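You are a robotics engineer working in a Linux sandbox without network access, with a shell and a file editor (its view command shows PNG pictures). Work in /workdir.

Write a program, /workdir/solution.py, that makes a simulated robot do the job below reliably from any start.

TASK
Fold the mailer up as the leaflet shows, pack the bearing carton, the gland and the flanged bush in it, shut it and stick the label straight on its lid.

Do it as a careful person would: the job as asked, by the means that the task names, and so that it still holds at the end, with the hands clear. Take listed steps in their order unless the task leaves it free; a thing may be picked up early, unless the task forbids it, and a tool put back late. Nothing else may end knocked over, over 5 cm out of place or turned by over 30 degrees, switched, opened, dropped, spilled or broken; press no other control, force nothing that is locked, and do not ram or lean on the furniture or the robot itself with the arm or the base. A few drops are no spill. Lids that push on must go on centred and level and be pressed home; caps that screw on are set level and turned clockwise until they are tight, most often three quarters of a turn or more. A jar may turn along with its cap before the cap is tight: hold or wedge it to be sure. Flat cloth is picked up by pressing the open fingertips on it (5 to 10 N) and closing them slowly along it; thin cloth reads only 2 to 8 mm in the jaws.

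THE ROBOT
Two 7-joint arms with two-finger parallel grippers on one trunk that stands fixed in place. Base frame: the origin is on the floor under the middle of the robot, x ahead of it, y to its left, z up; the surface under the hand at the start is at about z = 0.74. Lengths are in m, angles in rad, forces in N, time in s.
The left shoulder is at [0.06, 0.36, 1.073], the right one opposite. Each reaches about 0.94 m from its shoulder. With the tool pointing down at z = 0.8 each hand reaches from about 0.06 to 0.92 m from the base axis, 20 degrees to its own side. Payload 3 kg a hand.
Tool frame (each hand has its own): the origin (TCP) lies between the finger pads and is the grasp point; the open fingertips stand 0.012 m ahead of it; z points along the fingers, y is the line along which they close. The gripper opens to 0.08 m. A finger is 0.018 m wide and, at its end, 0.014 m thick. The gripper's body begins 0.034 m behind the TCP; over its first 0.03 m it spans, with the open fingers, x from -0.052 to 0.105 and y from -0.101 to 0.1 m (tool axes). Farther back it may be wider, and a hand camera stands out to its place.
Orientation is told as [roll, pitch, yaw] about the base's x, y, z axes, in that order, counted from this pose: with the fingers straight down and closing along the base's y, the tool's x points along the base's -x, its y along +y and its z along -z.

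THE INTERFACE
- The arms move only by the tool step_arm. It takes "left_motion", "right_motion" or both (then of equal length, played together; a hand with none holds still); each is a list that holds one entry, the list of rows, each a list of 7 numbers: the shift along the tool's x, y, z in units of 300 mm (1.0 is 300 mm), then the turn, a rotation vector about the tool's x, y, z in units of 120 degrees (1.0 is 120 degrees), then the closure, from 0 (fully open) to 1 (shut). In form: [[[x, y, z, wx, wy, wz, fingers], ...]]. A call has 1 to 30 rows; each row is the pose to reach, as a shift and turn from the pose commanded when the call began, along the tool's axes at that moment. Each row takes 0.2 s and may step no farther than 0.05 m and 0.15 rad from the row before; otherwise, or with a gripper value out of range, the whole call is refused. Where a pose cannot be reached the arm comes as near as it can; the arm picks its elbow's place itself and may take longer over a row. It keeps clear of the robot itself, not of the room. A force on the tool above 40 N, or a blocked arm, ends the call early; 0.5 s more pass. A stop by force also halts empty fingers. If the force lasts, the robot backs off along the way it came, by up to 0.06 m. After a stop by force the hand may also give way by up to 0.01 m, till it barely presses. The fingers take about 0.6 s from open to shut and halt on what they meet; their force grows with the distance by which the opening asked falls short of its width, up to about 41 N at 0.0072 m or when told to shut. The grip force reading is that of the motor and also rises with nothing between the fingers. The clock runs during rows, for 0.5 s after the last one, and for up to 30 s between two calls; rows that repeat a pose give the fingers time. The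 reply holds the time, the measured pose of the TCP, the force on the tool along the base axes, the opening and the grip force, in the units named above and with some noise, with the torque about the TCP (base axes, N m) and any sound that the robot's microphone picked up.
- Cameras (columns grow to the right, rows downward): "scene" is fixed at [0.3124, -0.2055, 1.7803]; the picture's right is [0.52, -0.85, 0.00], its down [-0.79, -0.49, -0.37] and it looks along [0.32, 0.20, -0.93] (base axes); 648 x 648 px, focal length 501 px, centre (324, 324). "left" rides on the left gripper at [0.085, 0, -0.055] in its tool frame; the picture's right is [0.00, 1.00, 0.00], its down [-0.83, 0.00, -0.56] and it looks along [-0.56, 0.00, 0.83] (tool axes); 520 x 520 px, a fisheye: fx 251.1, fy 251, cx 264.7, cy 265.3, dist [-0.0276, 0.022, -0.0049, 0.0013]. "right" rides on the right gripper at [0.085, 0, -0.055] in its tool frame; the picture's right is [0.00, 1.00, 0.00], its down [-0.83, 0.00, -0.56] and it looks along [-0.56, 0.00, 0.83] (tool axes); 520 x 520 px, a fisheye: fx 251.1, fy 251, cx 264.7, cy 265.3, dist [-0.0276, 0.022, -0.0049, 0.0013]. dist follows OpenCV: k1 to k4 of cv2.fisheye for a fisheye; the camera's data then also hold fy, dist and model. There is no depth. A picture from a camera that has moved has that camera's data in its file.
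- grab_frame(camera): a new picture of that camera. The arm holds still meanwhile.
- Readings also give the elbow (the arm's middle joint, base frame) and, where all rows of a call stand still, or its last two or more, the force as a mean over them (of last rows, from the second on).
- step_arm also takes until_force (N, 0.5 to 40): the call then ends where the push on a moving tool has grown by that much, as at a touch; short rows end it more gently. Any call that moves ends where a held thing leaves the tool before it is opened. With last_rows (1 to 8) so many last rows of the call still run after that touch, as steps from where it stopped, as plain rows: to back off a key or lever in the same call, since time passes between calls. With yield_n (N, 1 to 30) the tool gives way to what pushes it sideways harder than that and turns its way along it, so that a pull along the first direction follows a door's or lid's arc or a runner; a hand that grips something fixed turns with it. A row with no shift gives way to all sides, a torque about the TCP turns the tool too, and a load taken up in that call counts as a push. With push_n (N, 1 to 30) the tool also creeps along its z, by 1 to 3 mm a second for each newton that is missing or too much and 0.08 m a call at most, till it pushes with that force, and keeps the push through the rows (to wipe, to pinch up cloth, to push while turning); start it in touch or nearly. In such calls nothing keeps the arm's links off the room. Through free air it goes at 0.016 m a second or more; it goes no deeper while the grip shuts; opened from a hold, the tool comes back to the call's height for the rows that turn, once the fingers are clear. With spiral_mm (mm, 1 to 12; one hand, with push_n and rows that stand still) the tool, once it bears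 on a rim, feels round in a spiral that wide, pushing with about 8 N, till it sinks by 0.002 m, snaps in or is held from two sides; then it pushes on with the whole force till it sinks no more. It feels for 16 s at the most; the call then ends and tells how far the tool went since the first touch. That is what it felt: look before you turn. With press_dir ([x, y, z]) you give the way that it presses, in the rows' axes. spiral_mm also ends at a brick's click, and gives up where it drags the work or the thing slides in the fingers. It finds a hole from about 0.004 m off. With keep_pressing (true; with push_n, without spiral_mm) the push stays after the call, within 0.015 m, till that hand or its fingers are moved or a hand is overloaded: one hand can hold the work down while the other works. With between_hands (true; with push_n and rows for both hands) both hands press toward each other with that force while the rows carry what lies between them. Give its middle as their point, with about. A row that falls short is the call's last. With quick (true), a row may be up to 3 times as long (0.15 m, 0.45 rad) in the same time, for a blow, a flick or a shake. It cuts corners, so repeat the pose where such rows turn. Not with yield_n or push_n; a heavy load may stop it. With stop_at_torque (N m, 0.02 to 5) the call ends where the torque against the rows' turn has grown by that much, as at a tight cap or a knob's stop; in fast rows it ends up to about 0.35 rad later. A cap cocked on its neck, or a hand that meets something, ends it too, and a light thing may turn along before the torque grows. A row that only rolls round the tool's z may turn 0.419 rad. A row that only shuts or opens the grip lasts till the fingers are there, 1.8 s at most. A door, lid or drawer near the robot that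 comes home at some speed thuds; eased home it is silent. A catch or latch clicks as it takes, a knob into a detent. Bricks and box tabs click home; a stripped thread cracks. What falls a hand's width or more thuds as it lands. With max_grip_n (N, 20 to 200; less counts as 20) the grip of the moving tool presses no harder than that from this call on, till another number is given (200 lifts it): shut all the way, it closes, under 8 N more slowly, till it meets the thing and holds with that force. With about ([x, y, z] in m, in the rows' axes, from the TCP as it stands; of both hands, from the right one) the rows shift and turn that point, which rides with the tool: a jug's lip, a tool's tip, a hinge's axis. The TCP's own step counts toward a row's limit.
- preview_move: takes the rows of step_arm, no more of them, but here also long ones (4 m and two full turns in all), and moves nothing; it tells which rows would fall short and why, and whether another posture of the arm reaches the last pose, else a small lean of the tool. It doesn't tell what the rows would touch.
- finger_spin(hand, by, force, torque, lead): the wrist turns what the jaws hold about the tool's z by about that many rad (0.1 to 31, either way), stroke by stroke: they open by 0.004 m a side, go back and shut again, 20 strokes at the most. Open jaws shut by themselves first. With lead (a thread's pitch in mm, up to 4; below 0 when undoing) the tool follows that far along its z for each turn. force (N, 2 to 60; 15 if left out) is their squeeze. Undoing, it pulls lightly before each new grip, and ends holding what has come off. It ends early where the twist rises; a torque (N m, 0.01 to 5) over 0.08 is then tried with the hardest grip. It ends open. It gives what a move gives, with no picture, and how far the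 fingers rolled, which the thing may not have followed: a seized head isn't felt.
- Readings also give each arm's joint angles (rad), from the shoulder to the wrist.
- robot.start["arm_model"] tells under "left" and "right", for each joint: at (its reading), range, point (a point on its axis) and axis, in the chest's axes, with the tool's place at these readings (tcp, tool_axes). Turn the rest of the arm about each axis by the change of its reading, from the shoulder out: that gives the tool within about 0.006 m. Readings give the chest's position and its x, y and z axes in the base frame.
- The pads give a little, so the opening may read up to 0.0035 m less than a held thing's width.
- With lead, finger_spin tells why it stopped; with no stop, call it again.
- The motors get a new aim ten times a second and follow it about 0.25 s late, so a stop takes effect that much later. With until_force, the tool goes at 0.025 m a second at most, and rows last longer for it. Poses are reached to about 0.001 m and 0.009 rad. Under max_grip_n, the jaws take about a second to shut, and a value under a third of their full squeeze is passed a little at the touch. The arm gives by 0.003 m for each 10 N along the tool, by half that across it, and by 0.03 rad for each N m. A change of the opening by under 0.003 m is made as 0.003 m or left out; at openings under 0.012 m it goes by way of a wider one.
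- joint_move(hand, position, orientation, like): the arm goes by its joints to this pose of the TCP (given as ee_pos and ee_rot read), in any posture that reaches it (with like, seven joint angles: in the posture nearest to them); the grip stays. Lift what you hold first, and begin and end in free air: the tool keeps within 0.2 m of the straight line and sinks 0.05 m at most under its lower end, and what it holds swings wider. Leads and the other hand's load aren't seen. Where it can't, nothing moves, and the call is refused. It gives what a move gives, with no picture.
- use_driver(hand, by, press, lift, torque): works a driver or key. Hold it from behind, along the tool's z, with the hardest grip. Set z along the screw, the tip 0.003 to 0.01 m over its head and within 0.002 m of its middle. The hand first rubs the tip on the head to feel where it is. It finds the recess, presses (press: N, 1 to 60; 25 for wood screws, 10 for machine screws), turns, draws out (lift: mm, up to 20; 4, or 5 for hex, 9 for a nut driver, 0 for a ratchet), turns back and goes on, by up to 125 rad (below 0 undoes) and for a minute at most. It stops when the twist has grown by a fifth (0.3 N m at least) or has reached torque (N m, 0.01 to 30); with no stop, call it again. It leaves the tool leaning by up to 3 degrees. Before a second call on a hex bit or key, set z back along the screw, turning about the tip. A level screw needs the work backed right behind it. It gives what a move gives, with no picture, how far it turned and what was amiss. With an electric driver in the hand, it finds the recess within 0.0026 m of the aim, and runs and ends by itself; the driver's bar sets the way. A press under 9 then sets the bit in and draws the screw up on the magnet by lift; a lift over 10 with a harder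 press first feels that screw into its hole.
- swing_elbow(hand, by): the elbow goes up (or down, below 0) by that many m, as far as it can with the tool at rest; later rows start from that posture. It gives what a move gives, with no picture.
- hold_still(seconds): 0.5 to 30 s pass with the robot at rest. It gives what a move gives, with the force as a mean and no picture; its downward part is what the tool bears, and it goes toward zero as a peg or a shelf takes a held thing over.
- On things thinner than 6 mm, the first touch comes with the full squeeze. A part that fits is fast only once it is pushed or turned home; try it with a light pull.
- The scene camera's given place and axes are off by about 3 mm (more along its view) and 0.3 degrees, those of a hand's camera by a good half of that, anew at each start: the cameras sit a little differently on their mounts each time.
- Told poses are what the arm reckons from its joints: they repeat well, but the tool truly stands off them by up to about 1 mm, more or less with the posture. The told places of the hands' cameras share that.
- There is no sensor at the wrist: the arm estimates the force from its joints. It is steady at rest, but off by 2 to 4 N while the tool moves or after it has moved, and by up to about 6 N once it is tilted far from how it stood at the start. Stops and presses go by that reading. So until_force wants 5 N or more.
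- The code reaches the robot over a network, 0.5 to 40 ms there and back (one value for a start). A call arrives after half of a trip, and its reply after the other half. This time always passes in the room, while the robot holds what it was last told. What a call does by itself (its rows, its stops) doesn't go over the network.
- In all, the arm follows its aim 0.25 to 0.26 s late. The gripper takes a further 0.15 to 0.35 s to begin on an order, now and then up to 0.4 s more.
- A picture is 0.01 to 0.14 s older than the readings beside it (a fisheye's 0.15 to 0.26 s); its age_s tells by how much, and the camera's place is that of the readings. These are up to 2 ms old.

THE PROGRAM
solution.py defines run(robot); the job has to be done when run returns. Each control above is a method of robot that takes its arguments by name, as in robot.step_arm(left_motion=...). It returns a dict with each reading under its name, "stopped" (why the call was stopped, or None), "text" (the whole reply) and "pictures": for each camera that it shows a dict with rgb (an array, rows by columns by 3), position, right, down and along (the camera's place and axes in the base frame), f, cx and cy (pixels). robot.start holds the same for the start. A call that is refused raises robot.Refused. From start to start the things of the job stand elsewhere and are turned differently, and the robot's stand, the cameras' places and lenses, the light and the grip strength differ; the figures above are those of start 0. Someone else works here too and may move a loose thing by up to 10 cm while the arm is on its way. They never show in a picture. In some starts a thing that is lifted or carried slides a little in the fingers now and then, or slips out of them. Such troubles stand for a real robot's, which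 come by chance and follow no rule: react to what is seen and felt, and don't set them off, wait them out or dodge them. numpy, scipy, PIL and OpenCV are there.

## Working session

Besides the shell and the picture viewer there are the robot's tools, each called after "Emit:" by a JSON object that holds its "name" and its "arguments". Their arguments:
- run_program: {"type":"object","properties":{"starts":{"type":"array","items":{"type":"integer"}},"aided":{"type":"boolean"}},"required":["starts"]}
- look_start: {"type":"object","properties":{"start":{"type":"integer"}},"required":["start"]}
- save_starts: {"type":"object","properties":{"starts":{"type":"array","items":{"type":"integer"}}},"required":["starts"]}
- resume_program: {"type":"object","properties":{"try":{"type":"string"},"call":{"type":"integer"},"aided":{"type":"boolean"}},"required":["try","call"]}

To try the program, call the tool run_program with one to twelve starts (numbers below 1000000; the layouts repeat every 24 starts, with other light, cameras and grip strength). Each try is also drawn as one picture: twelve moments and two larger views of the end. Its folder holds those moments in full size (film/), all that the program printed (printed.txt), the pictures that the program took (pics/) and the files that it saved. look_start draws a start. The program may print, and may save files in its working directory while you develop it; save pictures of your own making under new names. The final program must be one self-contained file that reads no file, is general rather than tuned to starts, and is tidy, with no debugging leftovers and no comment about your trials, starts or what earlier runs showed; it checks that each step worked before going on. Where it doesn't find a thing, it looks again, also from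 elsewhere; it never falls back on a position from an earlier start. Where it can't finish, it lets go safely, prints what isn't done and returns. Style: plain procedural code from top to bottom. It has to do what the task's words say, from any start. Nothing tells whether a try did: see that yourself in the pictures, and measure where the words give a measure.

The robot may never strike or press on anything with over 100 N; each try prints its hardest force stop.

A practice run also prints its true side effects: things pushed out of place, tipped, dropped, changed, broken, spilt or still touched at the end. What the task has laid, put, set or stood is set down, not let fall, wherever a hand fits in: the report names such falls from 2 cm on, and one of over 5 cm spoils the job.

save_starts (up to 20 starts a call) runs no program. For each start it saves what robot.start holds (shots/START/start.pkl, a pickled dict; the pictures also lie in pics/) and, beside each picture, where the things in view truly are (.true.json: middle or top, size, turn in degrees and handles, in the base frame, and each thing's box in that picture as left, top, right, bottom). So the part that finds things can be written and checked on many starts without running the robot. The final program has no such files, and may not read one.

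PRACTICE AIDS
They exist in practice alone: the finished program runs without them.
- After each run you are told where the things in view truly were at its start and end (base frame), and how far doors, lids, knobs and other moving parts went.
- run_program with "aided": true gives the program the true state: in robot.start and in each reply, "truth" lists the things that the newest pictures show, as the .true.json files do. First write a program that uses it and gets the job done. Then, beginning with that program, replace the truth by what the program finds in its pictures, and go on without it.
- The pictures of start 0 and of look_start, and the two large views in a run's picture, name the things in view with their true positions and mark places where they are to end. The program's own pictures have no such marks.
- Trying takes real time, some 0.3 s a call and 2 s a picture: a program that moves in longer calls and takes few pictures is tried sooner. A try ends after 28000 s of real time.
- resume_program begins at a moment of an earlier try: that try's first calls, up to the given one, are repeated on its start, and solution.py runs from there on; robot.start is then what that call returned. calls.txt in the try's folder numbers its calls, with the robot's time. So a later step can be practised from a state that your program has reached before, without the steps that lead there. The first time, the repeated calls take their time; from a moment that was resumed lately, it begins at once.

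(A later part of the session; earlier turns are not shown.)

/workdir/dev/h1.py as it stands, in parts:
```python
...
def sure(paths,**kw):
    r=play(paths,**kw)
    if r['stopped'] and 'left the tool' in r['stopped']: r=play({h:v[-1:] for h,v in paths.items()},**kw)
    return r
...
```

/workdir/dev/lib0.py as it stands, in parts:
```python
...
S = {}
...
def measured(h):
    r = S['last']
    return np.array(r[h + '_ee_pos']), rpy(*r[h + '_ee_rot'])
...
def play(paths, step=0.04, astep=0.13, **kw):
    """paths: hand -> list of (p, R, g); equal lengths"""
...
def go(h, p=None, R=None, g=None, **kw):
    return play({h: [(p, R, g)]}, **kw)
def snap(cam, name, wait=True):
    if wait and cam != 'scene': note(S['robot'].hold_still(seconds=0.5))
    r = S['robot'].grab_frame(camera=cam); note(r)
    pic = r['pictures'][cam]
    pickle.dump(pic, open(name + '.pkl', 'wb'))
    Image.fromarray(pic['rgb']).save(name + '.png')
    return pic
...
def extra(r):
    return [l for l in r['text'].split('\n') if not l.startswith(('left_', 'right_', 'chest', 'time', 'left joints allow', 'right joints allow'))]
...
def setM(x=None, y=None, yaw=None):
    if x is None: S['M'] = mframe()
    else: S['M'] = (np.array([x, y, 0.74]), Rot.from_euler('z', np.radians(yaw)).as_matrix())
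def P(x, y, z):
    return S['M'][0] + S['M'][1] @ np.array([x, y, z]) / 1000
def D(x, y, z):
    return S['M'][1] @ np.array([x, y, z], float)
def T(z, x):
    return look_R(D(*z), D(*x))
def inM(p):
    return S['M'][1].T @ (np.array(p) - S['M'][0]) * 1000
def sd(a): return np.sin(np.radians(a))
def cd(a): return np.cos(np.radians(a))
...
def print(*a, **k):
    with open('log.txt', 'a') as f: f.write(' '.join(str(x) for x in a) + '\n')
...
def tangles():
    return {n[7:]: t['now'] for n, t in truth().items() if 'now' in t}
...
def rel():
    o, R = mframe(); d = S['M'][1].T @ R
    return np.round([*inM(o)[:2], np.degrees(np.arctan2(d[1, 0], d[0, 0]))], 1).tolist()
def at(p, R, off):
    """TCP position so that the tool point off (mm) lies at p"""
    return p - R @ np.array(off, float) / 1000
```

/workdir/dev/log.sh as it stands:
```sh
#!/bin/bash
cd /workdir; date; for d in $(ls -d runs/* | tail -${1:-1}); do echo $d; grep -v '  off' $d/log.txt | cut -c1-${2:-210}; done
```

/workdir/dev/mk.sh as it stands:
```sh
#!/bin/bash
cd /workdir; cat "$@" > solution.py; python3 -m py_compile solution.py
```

```bash
cd /workdir; cat >> dev/h1.py <<'EOF'
def sr(tag,h='right',keys=('front wall','back wall')):
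    r=S['last']; A=tangles()
    print(tag,h[0],np.round(inM(r[h+'_ee_pos']),1),'F',np.round(S['M'][1].T@r[h+'_wrist_force'],1),'g%.1f f%.0f'%(r[h+'_finger_gap']*1000,r[h+'_finger_force']),'M',rel(),[A.get(k) for k in keys],[l[:60] for l in extra(r) if l != 'taken' and 'by as much as was asked' not in l and not l.startswith('stop')] or '')
EOF
cat > dev/e15.py <<'EOF'
def main(robot):
    snap('right','a0'); snap('scene','s0'); setM()
    def pose(Yin,z,lam,g,X=0):
        R=T([0,-sd(lam),-cd(lam)],[1,0,0]); s=np.sign((R.T@D(0,1,0))[1])
        return at(P(X,Yin,z+14*max(0,sd(lam))),R,[0,s*g/2,12]),R,1-g/80
    play({'right':[pose(-47,120,-2.2,80),pose(-47,15,-2.2,80)]}); snap('right','a1')
    for l0,z0,z1 in ((-2.2,1.5,0),(-3,1,0),(-4,1.5,-1),(-3,-1,-1),(-2.2,0.5,-2)):
        setM(); print('---',l0,z0,z1)
        play({'right':[pose(-46.5,10,l0,80)]+[pose(-46.5,z0,l0,80)]*3},step=0.005); sr('press')
        for Yin,z,lam,g in ((-48.5,z0,l0,76),(-50.5,z0,l0,72),(-50.5,z1,2,72),(-52,z1,6,69)):
            r=sure({'right':[pose(Yin,z,lam,g)]*2},astep=0.04); sr('l%d g%d'%(lam,g))
            if r['stopped']: break
        p,R=measured('right')
        sure({'right':[(p,R,0)]*2+[pose(-47,15,-2.2,80)]})
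EOF
dev/mk.sh dev/lib0.py dev/h1.py dev/e15.py
```

```text
(no output)
```

Emit:
{"name": "resume_program", "arguments": {"try": "038_start4", "call": 1, "aided": true}}

```text
start 4: the program ran to its end; ended at 48 s after 36 calls; force stops 1, the hardest at 40 N; side effects: none; picture: runs/039_start4/film.png
truly, at the start (base frame, m): mailer middle [0.451, -0.084, 0.741], turned -91.0 degrees; bearing carton middle [0.571, 0.138, 0.748], turned 106.0 degrees; mailer inside top [0.455, -0.084, 0.743], turned -91.0 degrees; gland middle [0.397, 0.25, 0.748], turned 152.0 degrees; flanged bush middle [0.311, 0.153, 0.749], turned 173.0 degrees; label middle [0.534, -0.365, 0.815], turned -95.0 degrees; mailer right inner wall middle [0.447, -0.286, 0.741], turned to 0.0 degrees (shut 90.0, open 0.0); mailer right wall top middle [0.447, -0.25, 0.741], turned to 0.0 degrees (shut 90.0, open 0.0); label feeder middle [0.576, -0.369, 0.777], turned -95.0 degrees; mailer right outer wall middle [0.448, -0.215, 0.741], turned to -0.0 degrees (shut 90.0, open 0.0); mailer right back ear middle [0.539, -0.207, 0.741], turned to 0.0 degrees (shut 90.0, open 0.0); mailer left lid wing middle [0.636, 0.023, 0.741], turned to 0.0 degrees (shut 90.0, open 0.0); mailer left back ear middle [0.544, 0.036, 0.741], turned to 0.0 degrees (shut 90.0, open 0.0); mailer left inner wall middle [0.456, 0.118, 0.741], turned to 0.0 degrees (shut 90.0, open 0.0); mailer right front ear middle [0.358, -0.203, 0.741], turned to -0.0 degrees (shut 90.0, open 0.0); mailer left wall top middle [0.455, 0.083, 0.741], turned to 0.0 degrees (shut 90.0, open 0.0)
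truly, at the end (base frame, m): mailer middle [0.472, -0.082, 0.742], turned -91.0 degrees; bearing carton middle [0.571, 0.138, 0.748], turned 106.0 degrees; mailer inside top [0.476, -0.082, 0.743], turned -91.0 degrees; gland middle [0.397, 0.25, 0.748], turned 152.0 degrees; flanged bush middle [0.311, 0.153, 0.749], turned 173.0 degrees; label middle [0.534, -0.365, 0.815], turned -95.0 degrees; mailer front wall middle [0.38, -0.08, 0.742], turned to 0.0 degrees (shut 90.0, open 0.0); mailer right front ear middle [0.379, -0.201, 0.742], turned to 0.0 degrees (shut 90.0, open 0.0); mailer left front ear middle [0.384, 0.041, 0.742], turned to 0.0 degrees (shut 90.0, open 0.0); mailer right outer wall middle [0.469, -0.213, 0.742], turned to 0.0 degrees (shut 90.0, open 0.0); mailer left outer wall middle [0.474, 0.049, 0.742], turned to 0.0 degrees (shut 90.0, open 0.0); mailer back wall middle [0.563, -0.084, 0.742], turned to -0.0 degrees (shut 90.0, open 0.0); mailer right wall top middle [0.468, -0.248, 0.742], turned to -0.0 degrees (shut 90.0, open 0.0); mailer left wall top middle [0.475, 0.085, 0.742], turned to -0.0 degrees (shut 90.0, open 0.0); mailer right back ear middle [0.559, -0.205, 0.742], turned to 0.0 degrees (shut 90.0, open 0.0); mailer left back ear middle [0.564, 0.038, 0.742], turned to 0.0 degrees (shut 90.0, open 0.0)
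truly, parts that move: mailer right inner wall turns from 90 (shut) to 0 (open) degrees: 0 at the start, 0 to 0 on the way, 0 at the end; mailer right wall top turns from 90 (shut) to 0 (open) degrees: 0 at the start, 0 to 0 on the way, -0 at the end; mailer right outer wall turns from 90 (shut) to 0 (open) degrees: -0 at the start, -0 to -0 on the way, 0 at the end; mailer right back ear turns from 90 (shut) to 0 (open) degrees: 0 at the start, 0 to 0 on the way, 0 at the end; mailer left lid wing turns from 90 (shut) to 0 (open) degrees: 0 at the start, 0 to 0 on the way, 0 at the end; mailer left back ear turns from 90 (shut) to 0 (open) degrees: 0 at the start, 0 to 0 on the way, 0 at the end; mailer left inner wall turns from 90 (shut) to 0 (open) degrees: 0 at the start, 0 to 0 on the way, -0 at the end; mailer right front ear turns from 90 (shut) to 0 (open) degrees: -0 at the start, -0 to -0 on the way, 0 at the end
```

```bash
cd /workdir; dev/log.sh 1 130
```

```text
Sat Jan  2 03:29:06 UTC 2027
runs/039_start4
--- -2.2 1.5 0
press r [ -0.  -87.1  13.6] F [1.  2.2 3.6] g80.0 f0 M [0.0, 0.0, -0.0] [-0.0, -0.0] 
l-2 g76 r [ -0.2 -87.4  13.7] F [0.6 1.1 3.1] g76.0 f0 M [-0.2, -0.7, 0.0] [0.0, -0.0] 
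l-2 g72 r [ -0.3 -87.3  13.6] F [-0.5  2.8  1.5] g72.0 f0 M [-0.4, -1.3, -0.1] [0.0, -0.0] 
l2 g72 r [ -0.3 -86.1  15.7] F [1.5 3.1 4.2] g72.0 f0 M [-0.1, -1.0, -0.1] [0.0, -0.0] 
l6 g69 r [ -0.5 -84.   18.8] F [1.1 2.5 3.7] g69.0 f0 M [-0.2, -1.3, -0.1] [0.0, 0.0] 
--- -3 1 0
press r [ -0.3 -87.3  14.4] F [ 1.7  2.8 10. ] g79.8 f0 M [0.0, 0.0, -0.0] [0.0, -0.0] 
l-3 g76 r [ -0.6 -88.6  13.7] F [ 1.7 -1.3 12.2] g76.2 f1 M [0.0, -0.1, -0.0] [0.0, -0.0] 
l-3 g72 r [ -0.7 -90.   13.8] F [ 0.9 -2.8  9.9] g73.0 f3 M [0.0, -0.1, -0.0] [0.0, -0.0] 
l2 g72 r [ -0.2 -85.9  15.9] F [ 1.3 -0.3  3.3] g72.2 f0 M [0.0, 1.8, 0.0] [0.0, -0.0] 
l6 g69 r [ -0.6 -84.2  19.1] F [-0.1  2.4  2.3] g69.3 f1 M [-0.2, 1.1, 0.0] [0.0, 0.0] 
--- -4 1.5 -1
STOPPED stopped in row 5 (right hand): the force on the tool passed its limit at 40 N (the readings are from after the stop); the 
press r [ -0.2 -87.8  15.7] F [ 1.2 -0.4  0.4] g80.0 f0 M [0.0, 0.0, -0.0] [0.0, -0.0] 
l-4 g76 r [ -0.3 -88.9  14.4] F [ 1.9 -3.7 13.8] g76.5 f2 M [0.0, 0.0, -0.0] [0.0, -0.0] 
l-4 g72 r [ -0.5 -90.9  14.3] F [ 2.7 -6.4 12.7] g72.7 f5 M [0.0, 0.0, -0.0] [0.0, -0.0] 
l2 g72 r [ -0.5 -85.8  15.5] F [ 1.3 -2.1  6. ] g71.2 f0 M [0.0, 1.9, 0.0] [0.0, -0.0] 
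l6 g69 r [ -0.6 -83.8  18.5] F [-0.7  0.1  6. ] g68.0 f0 M [0.2, 1.3, -0.0] [0.0, -0.0] 
--- -3 -1 -1
press r [ -0.1 -86.2  13.7] F [ 3.7  2.2 16.4] g80.0 f0 M [0.0, 0.0, -0.0] [0.0, 0.0] 
l-3 g76 r [ -0.4 -86.7  13.7] F [ 4.7  3.  15.3] g75.7 f0 M [0.0, -1.0, -0.0] [0.0, -0.0] 
l-3 g72 r [ -0.6 -87.2  13.7] F [ 5.1  0.2 16.4] g72.0 f0 M [-0.0, -1.7, -0.0] [0.0, -0.0] 
l2 g72 r [ -0.5 -85.9  15.7] F [ 2.3 -0.8  6.1] g71.5 f0 M [0.0, -1.2, 0.0] [0.0, -0.0] 
l6 g69 r [ -0.7 -83.7  18.5] F [1.  1.2 7.8] g68.5 f0 M [-0.2, -1.7, -0.0] [0.0, 0.0] 
--- -2.2 0.5 -2
press r [ -0.2 -86.1  13.6] F [ 0.9  4.4 11.6] g79.5 f0 M [-0.0, -0.0, -0.0] [0.0, 0.0] 
l-2 g76 r [ -0.5 -85.9  13.6] F [ 1.4  2.4 11.9] g75.5 f0 M [-0.4, -0.9, 0.0] [0.0, -0.0] 
l-2 g72 r [ -0.3 -86.5  13.7] F [0.6 2.4 5.7] g71.5 f0 M [-0.6, -1.2, -0.0] [0.0, -0.0] 
l2 g72 r [ -0.5 -85.7  15.4] F [ 1.9 -2.3 10.5] g71.0 f0 M [-0.6, -1.2, -0.0] [0.0, -0.0] 
l6 g69 r [ -0.5 -83.5  17.8] F [0.4 4.1 6.6] g68.0 f0 M [-0.6, -1.4, -0.1] [0.0, 0.0] 
```

```bash
cd /workdir; for d in runs/0[01]*; do if grep -q "^try" $d/log.txt $d/printed.txt 2>/dev/null; then echo $d; fi; done; d=$(grep -l "^try" runs/0[01]*/log.txt runs/0[01]*/printed.txt 2>/dev/null| tail -1); grep -v "  off" $d | cut -c1-120 | head -30
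```

```text
runs/016_start4
try 0 0.0
  tip y -126.5 z 0.5 edge z 0.0 d 0.5 | F 2.0 2.2 L -7.6 20.7 | M [0.0, 0.0, -0.0] 0.0 0.0 []
  tip y -123.4 z 0.5 edge z 0.0 d 0.5 | F -2.1 3.7 L -6.5 20.2 | M [0.0, 0.5, 0.2] 0.0 0.0 []
2  tip y -122.5 z 1.9 edge z 1.4 d 0.6 | F -3.4 -2.4 L -6.4 20.3 | M [-0.0, 0.7, 0.2] 1.2 0.0 []
4  tip y -122.1 z 3.8 edge z 3.0 d 0.8 | F -3.0 -3.6 L -5.0 16.8 | M [-0.0, 1.0, 0.3] 2.7 0.0 []
7  tip y -120.8 z 7.8 edge z 1.2 d 6.5 | F 1.8 -3.3 L -6.4 19.9 | M [-0.0, 1.2, 0.4] 1.1 0.0 []
released  tip y -140.2 z 29.9 edge z 1.2 d 28.6 | F 4.2 -0.7 L -1.9 1.1 | M [-0.0, 1.1, 0.4] 1.1 -0.0 []
try 1 1.1
  tip y -126.8 z 0.6 edge z 1.2 d -0.6 | F -3.3 5.3 L -6.2 22.4 | M [0.0, 0.0, -0.0] 1.1 -0.0 []
  tip y -123.0 z 0.3 edge z 0.9 d -0.6 | F -1.1 3.0 L -5.0 21.3 | M [0.2, 0.6, 0.1] 0.8 0.0 []
4  tip y -122.4 z 1.7 edge z 2.1 d -0.4 | F -1.8 -3.5 L -5.8 20.6 | M [0.1, 1.0, 0.3] 1.9 0.0 []
7  tip y -122.1 z 5.9 edge z 6.0 d -0.0 | F -1.9 -2.5 L -5.2 20.3 | M [0.1, 1.0, 0.3] 5.3 0.0 []
10  tip y -121.6 z 8.6 edge z 8.2 d 0.4 | F -2.3 -2.1 L -5.7 20.5 | M [0.1, 1.4, 0.4] 7.3 0.0 []
STOPPED stopped in row 2 (left hand): the force on the tool passed its limit at 40 N (the readings are from after the st
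15  tip y -121.0 z 8.7 edge z 0.2 d 8.5 | F 2.4 0.6 L -1.6 2.4 | M [-0.2, 1.6, 0.5] 0.2 -0.0 ['stops so far: 1, the hard
released  tip y -140.1 z 30.4 edge z 0.2 d 30.2 | F 3.4 -1.0 L -1.9 0.3 | M [-0.1, 1.7, 0.5] 0.2 -0.0 ['stops so far: 1,
try 2 0.2
  tip y -126.3 z 0.5 edge z 0.2 d 0.3 | F 0.6 1.7 L -1.0 3.6 | M [0.0, 0.0, -0.0] 0.2 -0.0 ['stops so far: 1, the hardes
  tip y -121.2 z 0.7 edge z 0.0 d 0.7 | F 1.1 -0.1 L -1.0 2.9 | M [-0.6, 2.0, 0.7] 0.0 -0.0 ['stops so far: 1, the harde
2  tip y -121.3 z 2.2 edge z 0.2 d 2.0 | F 1.2 1.4 L -1.9 4.1 | M [-0.6, 2.0, 0.7] 0.2 -0.0 ['stops so far: 1, the harde
4  tip y -121.3 z 4.1 edge z 0.2 d 3.9 | F 2.4 -0.2 L -1.7 2.9 | M [-0.6, 2.0, 0.7] 0.2 -0.0 ['stops so far: 1, the hard
7  tip y -121.0 z 8.1 edge z 0.2 d 7.9 | F 0.8 0.2 L -1.8 3.2 | M [-0.6, 2.0, 0.7] 0.2 -0.0 ['stops so far: 1, the harde
released  tip y -139.9 z 30.7 edge z 0.2 d 30.5 | F 2.8 -1.7 L -1.6 -1.4 | M [-0.6, 2.1, 0.7] 0.2 -0.0 ['stops so far: 1
```

```bash
cd /workdir; cat dev/e4.py | cut -c1-250; cat dev/e5.py | cut -c1-250
```

```text
def main(robot):
    setM()
    RL=T([0,0,-1],[0,-1,0]); XR=60
    def pose(y,z,t,roll=0,slide=0):
        R=T([0,sd(t),-cd(t)],[1,0,0]); s=np.sign((R.T@D(0,-1,0))[1])
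        zz=R[:,2]*cd(roll)-R[:,0]*sd(roll); R2=look_R(zz,R[:,0])
        return (at(P(XR,y,z),R2,[-7,40*s,12])+R[:,2]*slide/1000,R2,0)
    def hz():
        t=truth()['mailer front wall']; return round((t['handles'][0][2] if 'handles' in t else t['centre'][2])*1000-741.5,1)
    play({'left':[(P(-150,170,160),RL,0),(P(0,170,120),RL,0),(P(0,170,25),RL,0)],'right':[(P(100,-90,160),RL,0),pose(-130,80,2.5),pose(-130,30,2.5)]})
    snap('right','a0'); snap('scene','s0')
    play({'right':[pose(-129,8,2.5),pose(-128,-.5,2.5),pose(-126,-.5,2.5)],'left':[(P(0,170,18),RL,0),(P(0,170,11),RL,0),(P(0,170,11),RL,0)]},step=0.008)
    y=lambda h:-123.5+2+0.05*h+h*h/500
    play({'right':[pose(y(0),-.5,2.5)]},step=0.002); st('low')
    play({'right':[pose(y(h),h,2.5) for h in np.arange(3,34,3)]},step=0.01); print('lift',hz())
    play({'right':[pose(y(33),33,2.5,r) for r in range(5,21,5)]}); print('roll',hz())
    play({'right':[pose(y(33),33,t,20) for t in range(5,41,5)]}); print('tilt',hz())
    play({'right':[pose(y(33),33,40,20*(1-k/5),k*3.5) for k in range(1,6)]}); print('slide',hz()); st()
    if hz()<10: return
    RL=T([0.2,-0.2,-1],[0,1,0])
    play({'left':[(P(0,170,60),None,1),(P(-50,60,60),T([0.2,0,-1],[-1,0,0]),1),(P(-50,25,45),RL,1)]})
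    go('left',P(-50,25,12),step=0.006); setM(); st('hold')
    def q(y,z,t=25):
        R=T([0,sd(t),-cd(t)],[1,0,0]); return (at(P(XR+7,y,z),R,[0,40*np.sign((R.T@D(0,-1,0))[1]),12]),R,0)
    def Q(th,r=52): return q(-59-r*cd(th)-1.5*sd(th),1.5+r*sd(th)-1.5*cd(th),40-th*0.3 if th<50 else max(0,75-th))
    cur=20
    for top in (60,90,115):
        r=play({'right':[Q(t) for t in range(cur,top+1,5)]},step=0.012)
        a0=tangles()['front wall']; F=S['M'][1].T@S['last']['right_wrist_force']
        cur=top//10*5-20
        play({'right':[Q(t) for t in range(top,cur-1,-5)]},step=0.012)
        print('RESULT',a0,tangles()['front wall'],F.round(1))
def Rm(axis,a): return Rot.from_rotvec(D(*axis)*np.radians(a)).as_matrix()
def fing(X,Y,z,lean,gap):
    R=T([-sd(lean),0,-cd(lean)],[0,-1,0]); s=np.sign((R.T@D(1,0,0))[1])
    return at(P(X,Y,z),R,[0,s*gap/2,12]),R,1-gap/80
def side(b,be,r,off=0):
    a=b+be
    return (98.3+65*cd(b)+6.7*cd(b+be/2)+r*cd(a)+off*sd(a), 1.5+65*sd(b)+6.7*sd(b+be/2)+r*sd(a)-off*cd(a))
def grip(b,be,Y,r=41):
    x,z=side(b,be,r); return fing(x,Y,z,90-b-be,0)
def main(robot):
    snap('right','a0'); snap('scene','s0'); setM(); st('start')
    p,R=measured('left'); S['cmd']['left']=(p,R); S['grip']['left']=1
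    go('left',p+np.array([0.0,0.19,0.001]),step=0.015); snap('scene','s0'); setM(); st('moved')
    p0,R0=measured('left'); p0=p0-[0,0,0.003]
    Q=Rm((0,-1,0),6); c=P(-200,0,0); Y=35
    play({'left':[(c+Q@(p0-c)+[0,0,0.003],Q@R0,1)],'right':[fing(250,Y,80,38,80)]}); snap('right','a1'); st('tilted'); print(truth()['mailer right inner wall']['handles'])
    play({'right':[fing(246,Y,13,38,80),fing(218,Y,13,38,80)]},step=0.012)
    go('left',p0,R0,step=0.008); st('under')
    W=[]
    for b,be,l in ((8,20,36),(10,35,33),(12,46,32)):
        x,z=side(b,be,61,1.5); W.append(fing(x-19*sd(l),Y,z-19*cd(l),l,80))
    play({'right':W},step=0.01); st('arc')
    x,z=side(12,46,42,1.5)
    play({'right':[fing(x,Y,z,32,g) for g in (65,50,35,20,5)]+[grip(12,46,Y)]*3}); st('pinch')
    play({'right':[grip(b,be,Y) for b,be in ((25,40),(40,35),(55,30),(70,25),(84,20))]},step=0.015); st('base')
    play({'right':[grip(b,be,Y) for b,be in ((70,35),(55,50),(40,70),(25,90),(10,105),(0,118))]},step=0.015); st('beta')
    W=[]
    for be,l,g in ((118,-28,12),(120,-20,30),(122,-10,45),(125,0,55),(140,0,55),(155,0,55),(168,0,55),(176,0,55)):
        x,z=side(0,be,41,1.5); W.append(fing(x,Y,z,l,g))
    play({'right':W},step=0.008); st('flat')
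    W=[]
    for b,be in ((2,160),(6,140),(12,120),(18,100),(20,80)):
        x,z=side(b,be,41,1.5); W.append(fing(x,Y,z,0,55))
    play({'right':W+[fing(200,Y,130,0,55)]},step=0.01); st('rest'); snap('scene','s1'); snap('right','a2')
```

```bash
mkdir -p /workdir/src; cd /workdir; cat > src/a_motion.py <<'EOF'
import numpy as np
import cv2
from scipy.spatial.transform import Rotation as Rot

HANDS = ('left', 'right')
SIDE = {'left': -1, 'right': 1}
OTHER = {'left': 'right', 'right': 'left'}
TABLE = 0.74
UP = np.array([0.0, 0.0, 1.0])
DOWN_POSE = np.diag([-1.0, 1.0, -1.0])
TIP = 12.0          # mm from the TCP to the fingertips
HALF_FINGER = 8.8   # mm, half a finger's width
THICK_FINGER = 14.0
S = {}


class Trouble(Exception):
    """A step that did not work."""


# ---------------------------------------------------------------- geometry

def sin(a):
    return np.sin(np.radians(a))


def cos(a):
    return np.cos(np.radians(a))


def wrap(a, period=360.0):
    return (a + period / 2) % period - period / 2


def turn(axis, degrees):
    return Rot.from_rotvec(np.asarray(axis, float) * np.radians(degrees)).as_matrix()


def heading(a):
    return np.array([cos(a), sin(a), 0.0])


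def place(frame, point):
    """Base position of a point (mm) of a frame (x, y, yaw) that lies on the table."""
    return np.array([frame[0], frame[1], TABLE]) + np.asarray(point, float) @ turn(UP, frame[2]).T / 1000


def local(frame, position):
    return (np.asarray(position, float) - [frame[0], frame[1], TABLE]) @ turn(UP, frame[2]) * 1000


def tip_pose(frame, point, camera, out=0.0, lean=0.0, back=0.0, gap=0.0):
    """A waypoint with the fingertips at a point of the frame.

    The hand's camera is on the side of the heading `camera`. The hand leans toward the heading `out`,
    and its axis lies `back` mm that way from the point.
    """
    way = heading(frame[2] + out)
    tilt = turn(np.cross(UP, way), lean)
    rotation = tilt @ turn(UP, frame[2] + camera + 180) @ DOWN_POSE
    return place(frame, point) + tilt @ (UP * TIP + way * back) / 1000, rotation, gap


# ---------------------------------------------------------------- moving

def note(reply):
    S['last'] = {**S['last'], **{k: v for k, v in reply.items() if k != 'pictures'}}
    return reply


def measured(hand):
    last = S['last']
    return np.array(last[hand + '_ee_pos']), Rot.from_euler('xyz', last[hand + '_ee_rot']).as_matrix() @ DOWN_POSE


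def force(hand):
    return np.array(S['last'][hand + '_wrist_force'])


def opening(hand):
    return S['last'][hand + '_finger_gap'] * 1000


def adopt(hand):
    S['aim'][hand] = (*measured(hand), S['aim'][hand][2])


def begin(robot):
    S.update(robot=robot, last=dict(robot.start), aim={})
    for hand in HANDS:
        S['aim'][hand] = (*measured(hand), min(80.0, opening(hand)))


def rows_of(paths, step, swing):
    """Cuts the hands' waypoints (position, rotation, gap; None keeps a part) into rows of equal number."""
    now = {hand: S['aim'][hand] for hand in paths}
    rows = {hand: [] for hand in paths}
    for waypoints in zip(*paths.values()):
        goal = {hand: tuple(old if new is None else new for old, new in zip(now[hand], waypoint))
                for hand, waypoint in zip(paths, waypoints)}
        spin = {hand: Rot.from_matrix(now[hand][1].T @ goal[hand][1]).as_rotvec() for hand in paths}
        count = max(max(np.linalg.norm(goal[hand][0] - now[hand][0]) * 1000 / step,
                        np.degrees(np.linalg.norm(spin[hand])) / swing) for hand in paths)
        count = max(1, int(np.ceil(count - 1e-6)))
        for hand in paths:
            (p0, r0, g0), (p1, _, g1) = now[hand], goal[hand]
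            for t in np.arange(1, count + 1) / count:
                rows[hand].append((p0 + t * (p1 - p0), r0 @ Rot.from_rotvec(spin[hand] * t).as_matrix(), g0 + t * (g1 - g0)))
        now = goal
    return rows


def encode(origin, rows):
    p0, r0 = origin[:2]
    return [[[*map(float, r0.T @ (p - p0) / 0.3), *map(float, Rot.from_matrix(r0.T @ r).as_rotvec() / np.radians(120)),
              float(np.clip(1 - gap / 80, 0, 1))] for p, r, gap in rows]]


def play(paths, step=45.0, swing=8.0, **options):
    """Moves the hands through their waypoints, at most `step` mm and `swing` degrees a row. Returns why it stopped, or None."""
    rows = rows_of(paths, step, swing)
    done, total = 0, len(rows[next(iter(paths))])
    while done < total:
        end = done + 1
        while end < min(total, done + 30) and all(
                np.abs(np.array(encode(S['aim'][hand], rows[hand][end:end + 1]))[0, 0, :6]).max() < 0.98 for hand in paths):
            end += 1
        motions = {hand + '_motion': encode(S['aim'][hand], rows[hand][done:end]) for hand in paths}
        reply = note(S['robot'].step_arm(**motions, **options))
        for hand in paths:
            S['aim'][hand] = rows[hand][end - 1]
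        stop = reply['stopped'] or ('out of reach' if 'out of reach' in reply['text'] else None)
        if stop or 'push_n' in options:
            for hand in HANDS if stop and 'limit' in stop else paths:
                adopt(hand)
        if stop:
            report(stop, reply, options)
            return stop
        done = end
    return None


def move(hand, *waypoints, **options):
    """Plays one hand's waypoints; a stop is trouble, unless it only tells that the fingers have let go."""
    stop = play({hand: waypoints}, **options)
    if stop and 'left the tool' in stop:
        stop = play({hand: waypoints[-1:]}, **options)
    if stop:
        raise Trouble('the %s hand was stopped: %s' % (hand, stop))


def grip(hand, gap, rows=2, **options):
    move(hand, *[(None, None, gap)] * rows, **options)


def yaw_of(hand, position, rotation):
    """The hand's yaw (degrees), counted within what its last joint allows at that position."""
    tilt = np.cross(-rotation[:, 2], UP)
    size = np.linalg.norm(tilt)
    upright = turn(tilt / size, np.degrees(np.arctan2(size, -rotation[2, 2]))) @ rotation if size > 1e-6 else rotation
    middle = yaw_middle(hand, position)
    return middle + wrap(np.degrees(np.arctan2(-upright[1, 0], -upright[0, 0])) - middle)


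def yaw_middle(hand, position):
    return np.degrees(np.arctan2(position[1] + 0.36 * SIDE[hand], position[0] - 0.06)) + 45 * SIDE[hand]


def route(hand, goal, height):
    """Waypoints to a goal through free air: up to a height (mm, of the TCP), across, and down."""
    p0, r0, g0 = S['aim'][hand]
    p1, r1, g1 = goal
    z = TABLE + height / 1000
    y0, y1 = yaw_of(hand, p0, r0), yaw_of(hand, p1, r1)
    lean0, lean1 = (Rot.from_matrix(r @ (turn(UP, y) @ DOWN_POSE).T).as_rotvec() for r, y in ((r0, y0), (r1, y1)))
    a, b = (np.array([p[0], p[1], max(p[2], z)]) for p in (p0, p1))
    across = [(a + t * (b - a), Rot.from_rotvec(lean0 + t * (lean1 - lean0)).as_matrix() @ turn(UP, y0 + t * (y1 - y0)) @ DOWN_POSE, g1)
              for t in (1 / 3, 2 / 3, 1)]
    return [(a, r0, g0)] + across + [goal]


def travel(hand, goal, height=130):
    move(hand, *route(hand, goal, height))


def travel_both(goals, height=130):
    stop = play({hand: route(hand, goal, height) for hand, goal in goals.items()})
    if stop:
        raise Trouble('the hands were stopped: %s' % stop)


def raised(waypoint, mm):
    return waypoint[0] + UP * mm / 1000, waypoint[1], waypoint[2]


def press_down(hand, newtons, rows=6, keep=True):
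    """Presses straight down with the fingertips, and keeps pressing."""
    down = [float(v) for v in S['aim'][hand][1].T @ -UP]
    move(hand, *[(None, None, None)] * rows, push_n=newtons, press_dir=down, keep_pressing=keep)


def release_press(hand, mm=30):
    adopt(hand)
    move(hand, raised(S['aim'][hand], mm))
EOF
cat > src/dbg.py <<'EOF'
import pickle
from PIL import Image
def log(*a):
    with open('log.txt', 'a') as f: f.write(' '.join(str(x) for x in a) + '\n')
def report(stop, reply, options):
    if 'until_force' not in options or 'limit' in stop or 'reach' in stop:
        log('STOP', stop[:90], [l[40:200] for l in reply['text'].split('\n') if 'out of reach' in l])
def snap(cam, name=None):
    if cam != 'scene': note(S['robot'].hold_still(seconds=0.5))
    pic = note(S['robot'].grab_frame(camera=cam))['pictures'][cam]
    if name:
        pickle.dump((pic, S['last']), open(name + '.pkl', 'wb')); Image.fromarray(pic['rgb']).save(name + '.png')
    return pic
def truth(): return {t['name']: t for t in S['last'].get('truth', [])}
def tangles(): return {n[7:]: t['now'] for n, t in truth().items() if 'now' in t}
PAN = {'front wall': (None, (0, -59), (-1, 0), (0, -91.3)), 'back wall': (None, (0, 59), (1, 0), (0, 91.6)),
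       'lid': ('back wall', (0, 124.1), (1, 0), (0, 181.4)), 'tuck flap': ('lid', (0, 238.7), (1, 0), (0, 267.7))}
for s_, n_ in ((1, 'right'), (-1, 'left')):
    PAN[n_ + ' outer wall'] = (None, (s_ * 98.3, 0), (0, -s_), (s_ * 131, 0))
    PAN[n_ + ' wall top'] = (n_ + ' outer wall', (s_ * 163.3, 0), (0, -s_), (s_ * 166.8, 0))
    PAN[n_ + ' inner wall'] = (n_ + ' wall top', (s_ * 170, 0), (0, -s_), (s_ * 202.2, 0))
    PAN[n_ + ' front ear'] = ('front wall', (s_ * 94.9, -92.2), (0, -s_), (s_ * 121.3, -90.1))
    PAN[n_ + ' back ear'] = ('back wall', (s_ * 94.9, 92.3), (0, -s_), (s_ * 121.3, 90.2))
    PAN[n_ + ' lid wing'] = ('lid', (s_ * 86.9, 179.9), (0, -s_), (s_ * 111, 182.1))
def fkp(name, A, pt):
    pt = np.array(pt, float)
    while name:
        par, pv, ax, _ = PAN[name]; pv = np.array([*pv, 1.5])
        pt = pv + turn([*ax, 0.0], A[name]) @ (pt - pv); name = par
    return pt
def true_frame():
    Tt = truth(); A = tangles(); a = []; b = []
    if 'mailer' in Tt: a.append([0, 0, 1.5]); b.append(Tt['mailer']['centre'])
    for n in A:
        for key, pt, nm in (('pivot', PAN[n][1], PAN[n][0]), ('centre', PAN[n][3], n)):
            try: a.append(fkp(nm, A, [*pt, 1.5])); b.append(Tt['mailer ' + n][key])
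            except KeyError: pass
    if not a: return None
    a = np.array(a)[:, :2] / 1000; b = np.array(b)[:, :2]; am = a.mean(0); bm = b.mean(0); a -= am; b = b - bm
    y = np.degrees(np.arctan2((a[:, 0] * b[:, 1] - a[:, 1] * b[:, 0]).sum(), (a * b).sum())) if np.abs(a).max() > 0.04 else Tt['mailer']['yaw']
    return (*(bm - turn(UP, y)[:2, :2] @ am), y)
def short(n): return {'lid': 'lid', 'tuck flap': 'tuck'}.get(n) or ''.join(w[0] for w in n.split())
def st(tag, F, hands=HANDS):
    out = [tag, 't%.0f' % S['last']['time']]
    for h in hands:
        out.append('%s(%.1f %.1f %.1f) F(%.0f %.0f %.0f) g%.1f' % (h[0].upper(), *local(F, measured(h)[0]), *(force(h) @ turn(UP, F[2])), opening(h)))
    G = true_frame()
    if G: out.append('M(%.1f %.1f %.1f)' % (*local(F, [*G[:2], 0])[:2], wrap(G[2] - F[2])))
    m = truth().get('mailer')
    if m and m['tilt']: out.append('tilt%d' % m['tilt'])
    out.append(' '.join('%s=%.0f' % (short(n), a) for n, a in sorted(tangles().items()) if abs(a) >= 1.5))
    out += [l[:50] for l in S['last']['text'].split('\n') if 'click' in l or 'thud' in l or 'crack' in l]
    log(*out)
def run(robot):
    begin(robot)
    try: main()
    except Trouble as e: log('TROUBLE', e); snap('scene', 'trouble')
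EOF
cat > src/b_fold.py <<'EOF'


# ---------------------------------------------------------------- folding

EAR_HINGE, EAR_LENGTH, EAR_ROW = 94.9, 53.0, 84.0


def holder_pose(frame, hand, y=0.0):
    side = SIDE[hand]
    out = 90 - 90 * side
    return tip_pose(frame, (45 * side, y, 10), out, out, 15, -HALF_FINGER)


def ear_tip(frame, side, end, radius, angle, lean, under=0.0):
    """The closed fingers' inner side touches the ear's outer face at a radius, with the tips `under` mm beyond that."""
    out = 90 - 90 * side
    reach = radius * cos(angle) + 1.5 * sin(angle) - under * sin(lean)
    z = 1.5 + radius * sin(angle) - 1.5 * cos(angle) - under * cos(lean)
    return tip_pose(frame, (side * (EAR_HINGE + reach), end * EAR_ROW, z), out, out, lean, HALF_FINGER)


def fold_ear(frame, hand, side, end, dz=-0.5, bite=2.5):
    """Rolls the fingertips under a flat ear's edge, and folds the ear right over onto its wall."""
    start = ear_tip(frame, side, end, EAR_LENGTH + 5, 0, 0)
    travel(hand, raised(start, 8), 90)
    move(hand, raised(start, 3), raised(start, dz), raised(start, dz), step=2)
    move(hand, raised(ear_tip(frame, side, end, EAR_LENGTH - bite, 0, 0), dz), step=2); st('bite', frame)
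    rolling = []
    for lean in range(4, 29, 4):
        angle = np.degrees(np.arcsin(2 * HALF_FINGER * sin(lean) / EAR_LENGTH))
        rolling.append(raised(ear_tip(frame, side, end, EAR_LENGTH - bite, angle, lean), dz))
    move(hand, *rolling); st('rolled', frame)
    move(hand, *[ear_tip(frame, side, end, EAR_LENGTH - r, a, 28, u) for a, r, u in ((18, 2.5, 1), (27, 2, 2), (38, 1, 6), (50, 0, 11))], step=6); st('lifted', frame)
    over = [ear_tip(frame, side, end, EAR_LENGTH, a, lean, 11) for a, lean in ((65, 20), (78, 10), (90, 0))]
    over += [ear_tip(frame, side, end, EAR_LENGTH - 11, a, 0) for a in (105, 120, 135, 150, 162, 172, 178, 178)]
    move(hand, *over, step=12); st('over', frame)
    move(hand, *[ear_tip(frame, side, end, EAR_LENGTH - 11, a, 0) for a in (160, 140, 120)], raised(ear_tip(frame, side, end, EAR_LENGTH, 95, 0), 30), step=20); st('rest', frame)
EOF
cat > src/t1.py <<'EOF'
def main():
    snap('right'); snap('scene'); F = true_frame()
    travel('right', holder_pose(F, 'right'), 100); press_down('right', 14); snap('right'); st('hold', F)
    fold_ear(F, 'left', -1, -1); snap('left', 'a'); st('done', F)
EOF
dev/mk.sh src/a_motion.py src/b_fold.py src/dbg.py src/t1.py
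```

```text
(no output)
```

Emit:
{"name": "resume_program", "arguments": {"try": "038_start4", "call": 1, "aided": true}}

```text
start 4: the program ran to its end; ended at 7 s after 6 calls; force stops 1, the hardest at 40 N; side effects: sp box is still touched; picture: runs/040_start4/film.png
truly, at the start (base frame, m): mailer middle [0.451, -0.084, 0.741], turned -91.0 degrees; bearing carton middle [0.571, 0.138, 0.748], turned 106.0 degrees; mailer inside top [0.455, -0.084, 0.743], turned -91.0 degrees; gland middle [0.397, 0.25, 0.748], turned 152.0 degrees; flanged bush middle [0.311, 0.153, 0.749], turned 173.0 degrees; label middle [0.534, -0.365, 0.815], turned -95.0 degrees; mailer right inner wall middle [0.447, -0.286, 0.741], turned to 0.0 degrees (shut 90.0, open 0.0); mailer right wall top middle [0.447, -0.25, 0.741], turned to 0.0 degrees (shut 90.0, open 0.0); label feeder middle [0.576, -0.369, 0.777], turned -95.0 degrees; mailer right outer wall middle [0.448, -0.215, 0.741], turned to -0.0 degrees (shut 90.0, open 0.0); mailer right back ear middle [0.539, -0.207, 0.741], turned to 0.0 degrees (shut 90.0, open 0.0); mailer left lid wing middle [0.636, 0.023, 0.741], turned to 0.0 degrees (shut 90.0, open 0.0); mailer left back ear middle [0.544, 0.036, 0.741], turned to 0.0 degrees (shut 90.0, open 0.0); mailer left inner wall middle [0.456, 0.118, 0.741], turned to 0.0 degrees (shut 90.0, open 0.0); mailer right front ear middle [0.358, -0.203, 0.741], turned to -0.0 degrees (shut 90.0, open 0.0); mailer left wall top middle [0.455, 0.083, 0.741], turned to 0.0 degrees (shut 90.0, open 0.0)
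truly, at the end (base frame, m): mailer middle [0.451, -0.084, 0.741], turned -91.0 degrees; bearing carton middle [0.571, 0.138, 0.748], turned 106.0 degrees; mailer inside top [0.455, -0.084, 0.743], turned -91.0 degrees; gland middle [0.397, 0.25, 0.748], turned 152.0 degrees; flanged bush middle [0.311, 0.153, 0.749], turned 173.0 degrees; label middle [0.534, -0.365, 0.815], turned -95.0 degrees; mailer right outer wall middle [0.448, -0.215, 0.742], turned to 0.0 degrees (shut 90.0, open 0.0); mailer front wall middle [0.36, -0.082, 0.742], turned to 0.0 degrees (shut 90.0, open 0.0); mailer back wall middle [0.543, -0.086, 0.741], turned to -0.0 degrees (shut 90.0, open 0.0); mailer right front ear middle [0.358, -0.203, 0.742], turned to 0.0 degrees (shut 90.0, open 0.0); mailer right back ear middle [0.539, -0.207, 0.742], turned to 0.0 degrees (shut 90.0, open 0.0); mailer right wall top middle [0.447, -0.25, 0.742], turned to -0.0 degrees (shut 90.0, open 0.0); mailer right inner wall middle [0.447, -0.286, 0.742], turned to -0.0 degrees (shut 90.0, open 0.0); mailer left outer wall middle [0.454, 0.047, 0.742], turned to 0.0 degrees (shut 90.0, open 0.0); mailer left front ear middle [0.364, 0.04, 0.742], turned to 0.0 degrees (shut 90.0, open 0.0); mailer left back ear middle [0.544, 0.036, 0.742], turned to 0.0 degrees (shut 90.0, open 0.0)
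truly, parts that move: mailer right inner wall turns from 90 (shut) to 0 (open) degrees: 0 at the start, 0 to 0 on the way, -0 at the end; mailer right wall top turns from 90 (shut) to 0 (open) degrees: 0 at the start, 0 to 0 on the way, -0 at the end; mailer right outer wall turns from 90 (shut) to 0 (open) degrees: -0 at the start, -0 to -0 on the way, 0 at the end; mailer right back ear turns from 90 (shut) to 0 (open) degrees: 0 at the start, 0 to 0 on the way, 0 at the end; mailer left lid wing turns from 90 (shut) to 0 (open) degrees: 0 at the start, 0 to 0 on the way, 0 at the end; mailer left back ear turns from 90 (shut) to 0 (open) degrees: 0 at the start, 0 to 0 on the way, 0 at the end; mailer left inner wall turns from 90 (shut) to 0 (open) degrees: 0 at the start, 0 to 0 on the way, 0 at the end; mailer right front ear turns from 90 (shut) to 0 (open) degrees: -0 at the start, -0 to -0 on the way, 0 at the end
```

```bash
cd /workdir; dev/log.sh
```

```text
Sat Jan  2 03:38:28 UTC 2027
runs/040_start4
STOP stopped in row 3 (right hand): the force on the tool passed its limit at 40 N (the reading []
TROUBLE the right hand was stopped: stopped in row 3 (right hand): the force on the tool passed its limit at 40 N (the readings are from after the stop); the commanded pose is now the measured one
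```

```bash
cd /workdir; python3 - <<'EOF'
import re
s=open('src/b_fold.py').read()
s=s.replace("(45 * side, y, 10), out, out, 15, -HALF_FINGER)\n","""(45 * side, y, 7), out, out, 15, -HALF_FINGER)


def hold_floor(frame, hand, y=0.0):
    over = holder_pose(frame, hand, y)
    travel(hand, raised(over, 8), 100)
    move(hand, over, step=4)
    move(hand, raised(over, -6.5), step=1.7)
    press_down(hand, 14, 4)
""")
open('src/b_fold.py','w').write(s)
s=open('src/t1.py').read()
s=s.replace("travel('right', holder_pose(F, 'right'), 100); press_down('right', 14)","hold_floor(F,'right')")
open('src/t1.py','w').write(s)
EOF
dev/mk.sh src/a_motion.py src/b_fold.py src/dbg.py src/t1.py
```

```text
(no output)
```

Emit:
{"name": "resume_program", "arguments": {"try": "038_start4", "call": 1, "aided": true}}

```text
start 4: the program ran to its end; ended at 23 s after 16 calls; force stops 0; side effects: sp box is still touched; picture: runs/041_start4/film.png
truly, at the start (base frame, m): mailer middle [0.451, -0.084, 0.741], turned -91.0 degrees; bearing carton middle [0.571, 0.138, 0.748], turned 106.0 degrees; mailer inside top [0.455, -0.084, 0.743], turned -91.0 degrees; gland middle [0.397, 0.25, 0.748], turned 152.0 degrees; flanged bush middle [0.311, 0.153, 0.749], turned 173.0 degrees; label middle [0.534, -0.365, 0.815], turned -95.0 degrees; mailer right inner wall middle [0.447, -0.286, 0.741], turned to 0.0 degrees (shut 90.0, open 0.0); mailer right wall top middle [0.447, -0.25, 0.741], turned to 0.0 degrees (shut 90.0, open 0.0); label feeder middle [0.576, -0.369, 0.777], turned -95.0 degrees; mailer right outer wall middle [0.448, -0.215, 0.741], turned to -0.0 degrees (shut 90.0, open 0.0); mailer right back ear middle [0.539, -0.207, 0.741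], turned to 0.0 degrees (shut 90.0, open 0.0); mailer left lid wing middle [0.636, 0.023, 0.741], turned to 0.0 degrees (shut 90.0, open 0.0); mailer left back ear middle [0.544, 0.036, 0.741], turned to 0.0 degrees (shut 90.0, open 0.0); mailer left inner wall middle [0.456, 0.118, 0.741], turned to 0.0 degrees (shut 90.0, open 0.0); mailer right front ear middle [0.358, -0.203, 0.741], turned to -0.0 degrees (shut 90.0, open 0.0); mailer left wall top middle [0.455, 0.083, 0.741], turned to 0.0 degrees (shut 90.0, open 0.0)
truly, at the end (base frame, m): mailer middle [0.451, -0.086, 0.741], turned -90.0 degrees; bearing carton middle [0.571, 0.138, 0.748], turned 106.0 degrees; mailer inside top [0.455, -0.086, 0.743], turned -90.0 degrees; gland middle [0.397, 0.25, 0.748], turned 152.0 degrees; flanged bush middle [0.311, 0.153, 0.749], turned 173.0 degrees; label middle [0.534, -0.365, 0.815], turned -95.0 degrees; mailer left front ear middle [0.361, 0.035, 0.742], turned to 0.4 degrees (shut 90.0, open 0.0); mailer right outer wall middle [0.452, -0.217, 0.742], turned to 0.0 degrees (shut 90.0, open 0.0); mailer front wall middle [0.36, -0.086, 0.742], turned to 0.0 degrees (shut 90.0, open 0.0); mailer back wall middle [0.543, -0.086, 0.742], turned to 0.0 degrees (shut 90.0, open 0.0); mailer left outer wall middle [0.451, 0.045, 0.742], turned to 0.0 degrees (shut 90.0, open 0.0); mailer left wall top middle [0.451, 0.081, 0.742], turned to 0.0 degrees (shut 90.0, open 0.0); mailer right front ear middle [0.362, -0.207, 0.742], turned to 0.0 degrees (shut 90.0, open 0.0); mailer right back ear middle [0.542, -0.207, 0.742], turned to 0.0 degrees (shut 90.0, open 0.0); mailer right wall top middle [0.452, -0.253, 0.742], turned to -0.0 degrees (shut 90.0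, open 0.0); mailer left inner wall middle [0.451, 0.116, 0.742], turned to -0.0 degrees (shut 90.0, open 0.0)
truly, parts that move: mailer right inner wall turns from 90 (shut) to 0 (open) degrees: 0 at the start, 0 to 0 on the way, -0 at the end; mailer right wall top turns from 90 (shut) to 0 (open) degrees: 0 at the start, 0 to 0 on the way, -0 at the end; mailer right outer wall turns from 90 (shut) to 0 (open) degrees: -0 at the start, -0 to -0 on the way, 0 at the end; mailer right back ear turns from 90 (shut) to 0 (open) degrees: 0 at the start, 0 to 0 on the way, 0 at the end; mailer left lid wing turns from 90 (shut) to 0 (open) degrees: 0 at the start, 0 to 0 on the way, 0 at the end; mailer left back ear turns from 90 (shut) to 0 (open) degrees: 0 at the start, 0 to 0 on the way, 0 at the end; mailer left inner wall turns from 90 (shut) to 0 (open) degrees: 0 at the start, 0 to 0 on the way, -0 at the end; mailer right front ear turns from 90 (shut) to 0 (open) degrees: -0 at the start, -0 to -0 on the way, 0 at the end
```

```bash
cd /workdir; dev/log.sh
```

```text
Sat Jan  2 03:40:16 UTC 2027
runs/041_start4
hold t10 L(-292.3 164.7 243.5) F(-2 -1 0) g80.0 R(39.5 -0.1 16.5) F(3 -3 13) g0.0 M(-0.1 0.3 -0.0) 
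bite t17 L(-155.8 -85.0 12.1) F(-7 -1 2) g0.0 R(41.2 0.7 16.4) F(5 -2 15) g0.0 M(2.1 1.0 0.8) 
rolled t19 L(-157.3 -84.5 15.0) F(1 -2 4) g0.0 R(40.9 0.6 16.3) F(5 -2 15) g0.0 M(2.2 0.4 1.3) 
lifted t21 L(-138.3 -83.8 38.4) F(-1 -4 -1) g0.0 R(40.9 0.6 16.3) F(4 -2 14) g0.0 M(2.2 0.4 1.3) 
STOP out of reach ['r as the arm can: row 7 (row 7: the arm would meet the other arm; short by 0.008 m and 0.0 rad)']
TROUBLE the left hand was stopped: out of reach
```

```bash
cd /workdir; cat > src/t1.py <<'EOF'
def main():
    snap('right'); snap('scene'); F = true_frame(); L=55.3
    for mode,bite,adv,dz in (('side',1.5,3,-0.5),('pad',1.5,3,-0.5),('side',1.5,5,-1),('pad',0.5,3,0.3),('side',0,4,0.3),('pad',2.5,3,-1.2)):
        def w(s,z,lean):
            if mode=='side': return tip_pose(F,(-EAR_HINGE-s,-84,z),180,180,lean,HALF_FINGER)
            return tip_pose(F,(-EAR_HINGE-s,-84,z),-90,180,lean,-20,40)
        heel=17.6 if mode=='side' else 14; l0=0 if mode=='side' else 1
        F=true_frame()
        if S.get('held') is None: hold_floor(F,'right',-20); S['held']=1
        travel('left',w(L+5,8,l0),40); snap('left'); F=true_frame()
        move('left',w(L+4,2.5,l0),step=4); move('left',w(L+4,dz,l0),w(L-bite,dz,l0),step=1.7); st('--%s %s %s %s'%(mode,bite,adv,dz),F)
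        for leans in ((4,8,12),(16,20,24,28)):
            move('left',*[w(np.sqrt(L*L-(heel*sin(l))**2)-bite-adv*min(1,l/20),heel*sin(l)+dz,l) for l in leans]); st('   l%d'%leans[-1],F,['left'])
        move('left',w(L+8,12,10))
EOF
dev/mk.sh src/a_motion.py src/b_fold.py src/dbg.py src/t1.py
```

```text
(no output)
```

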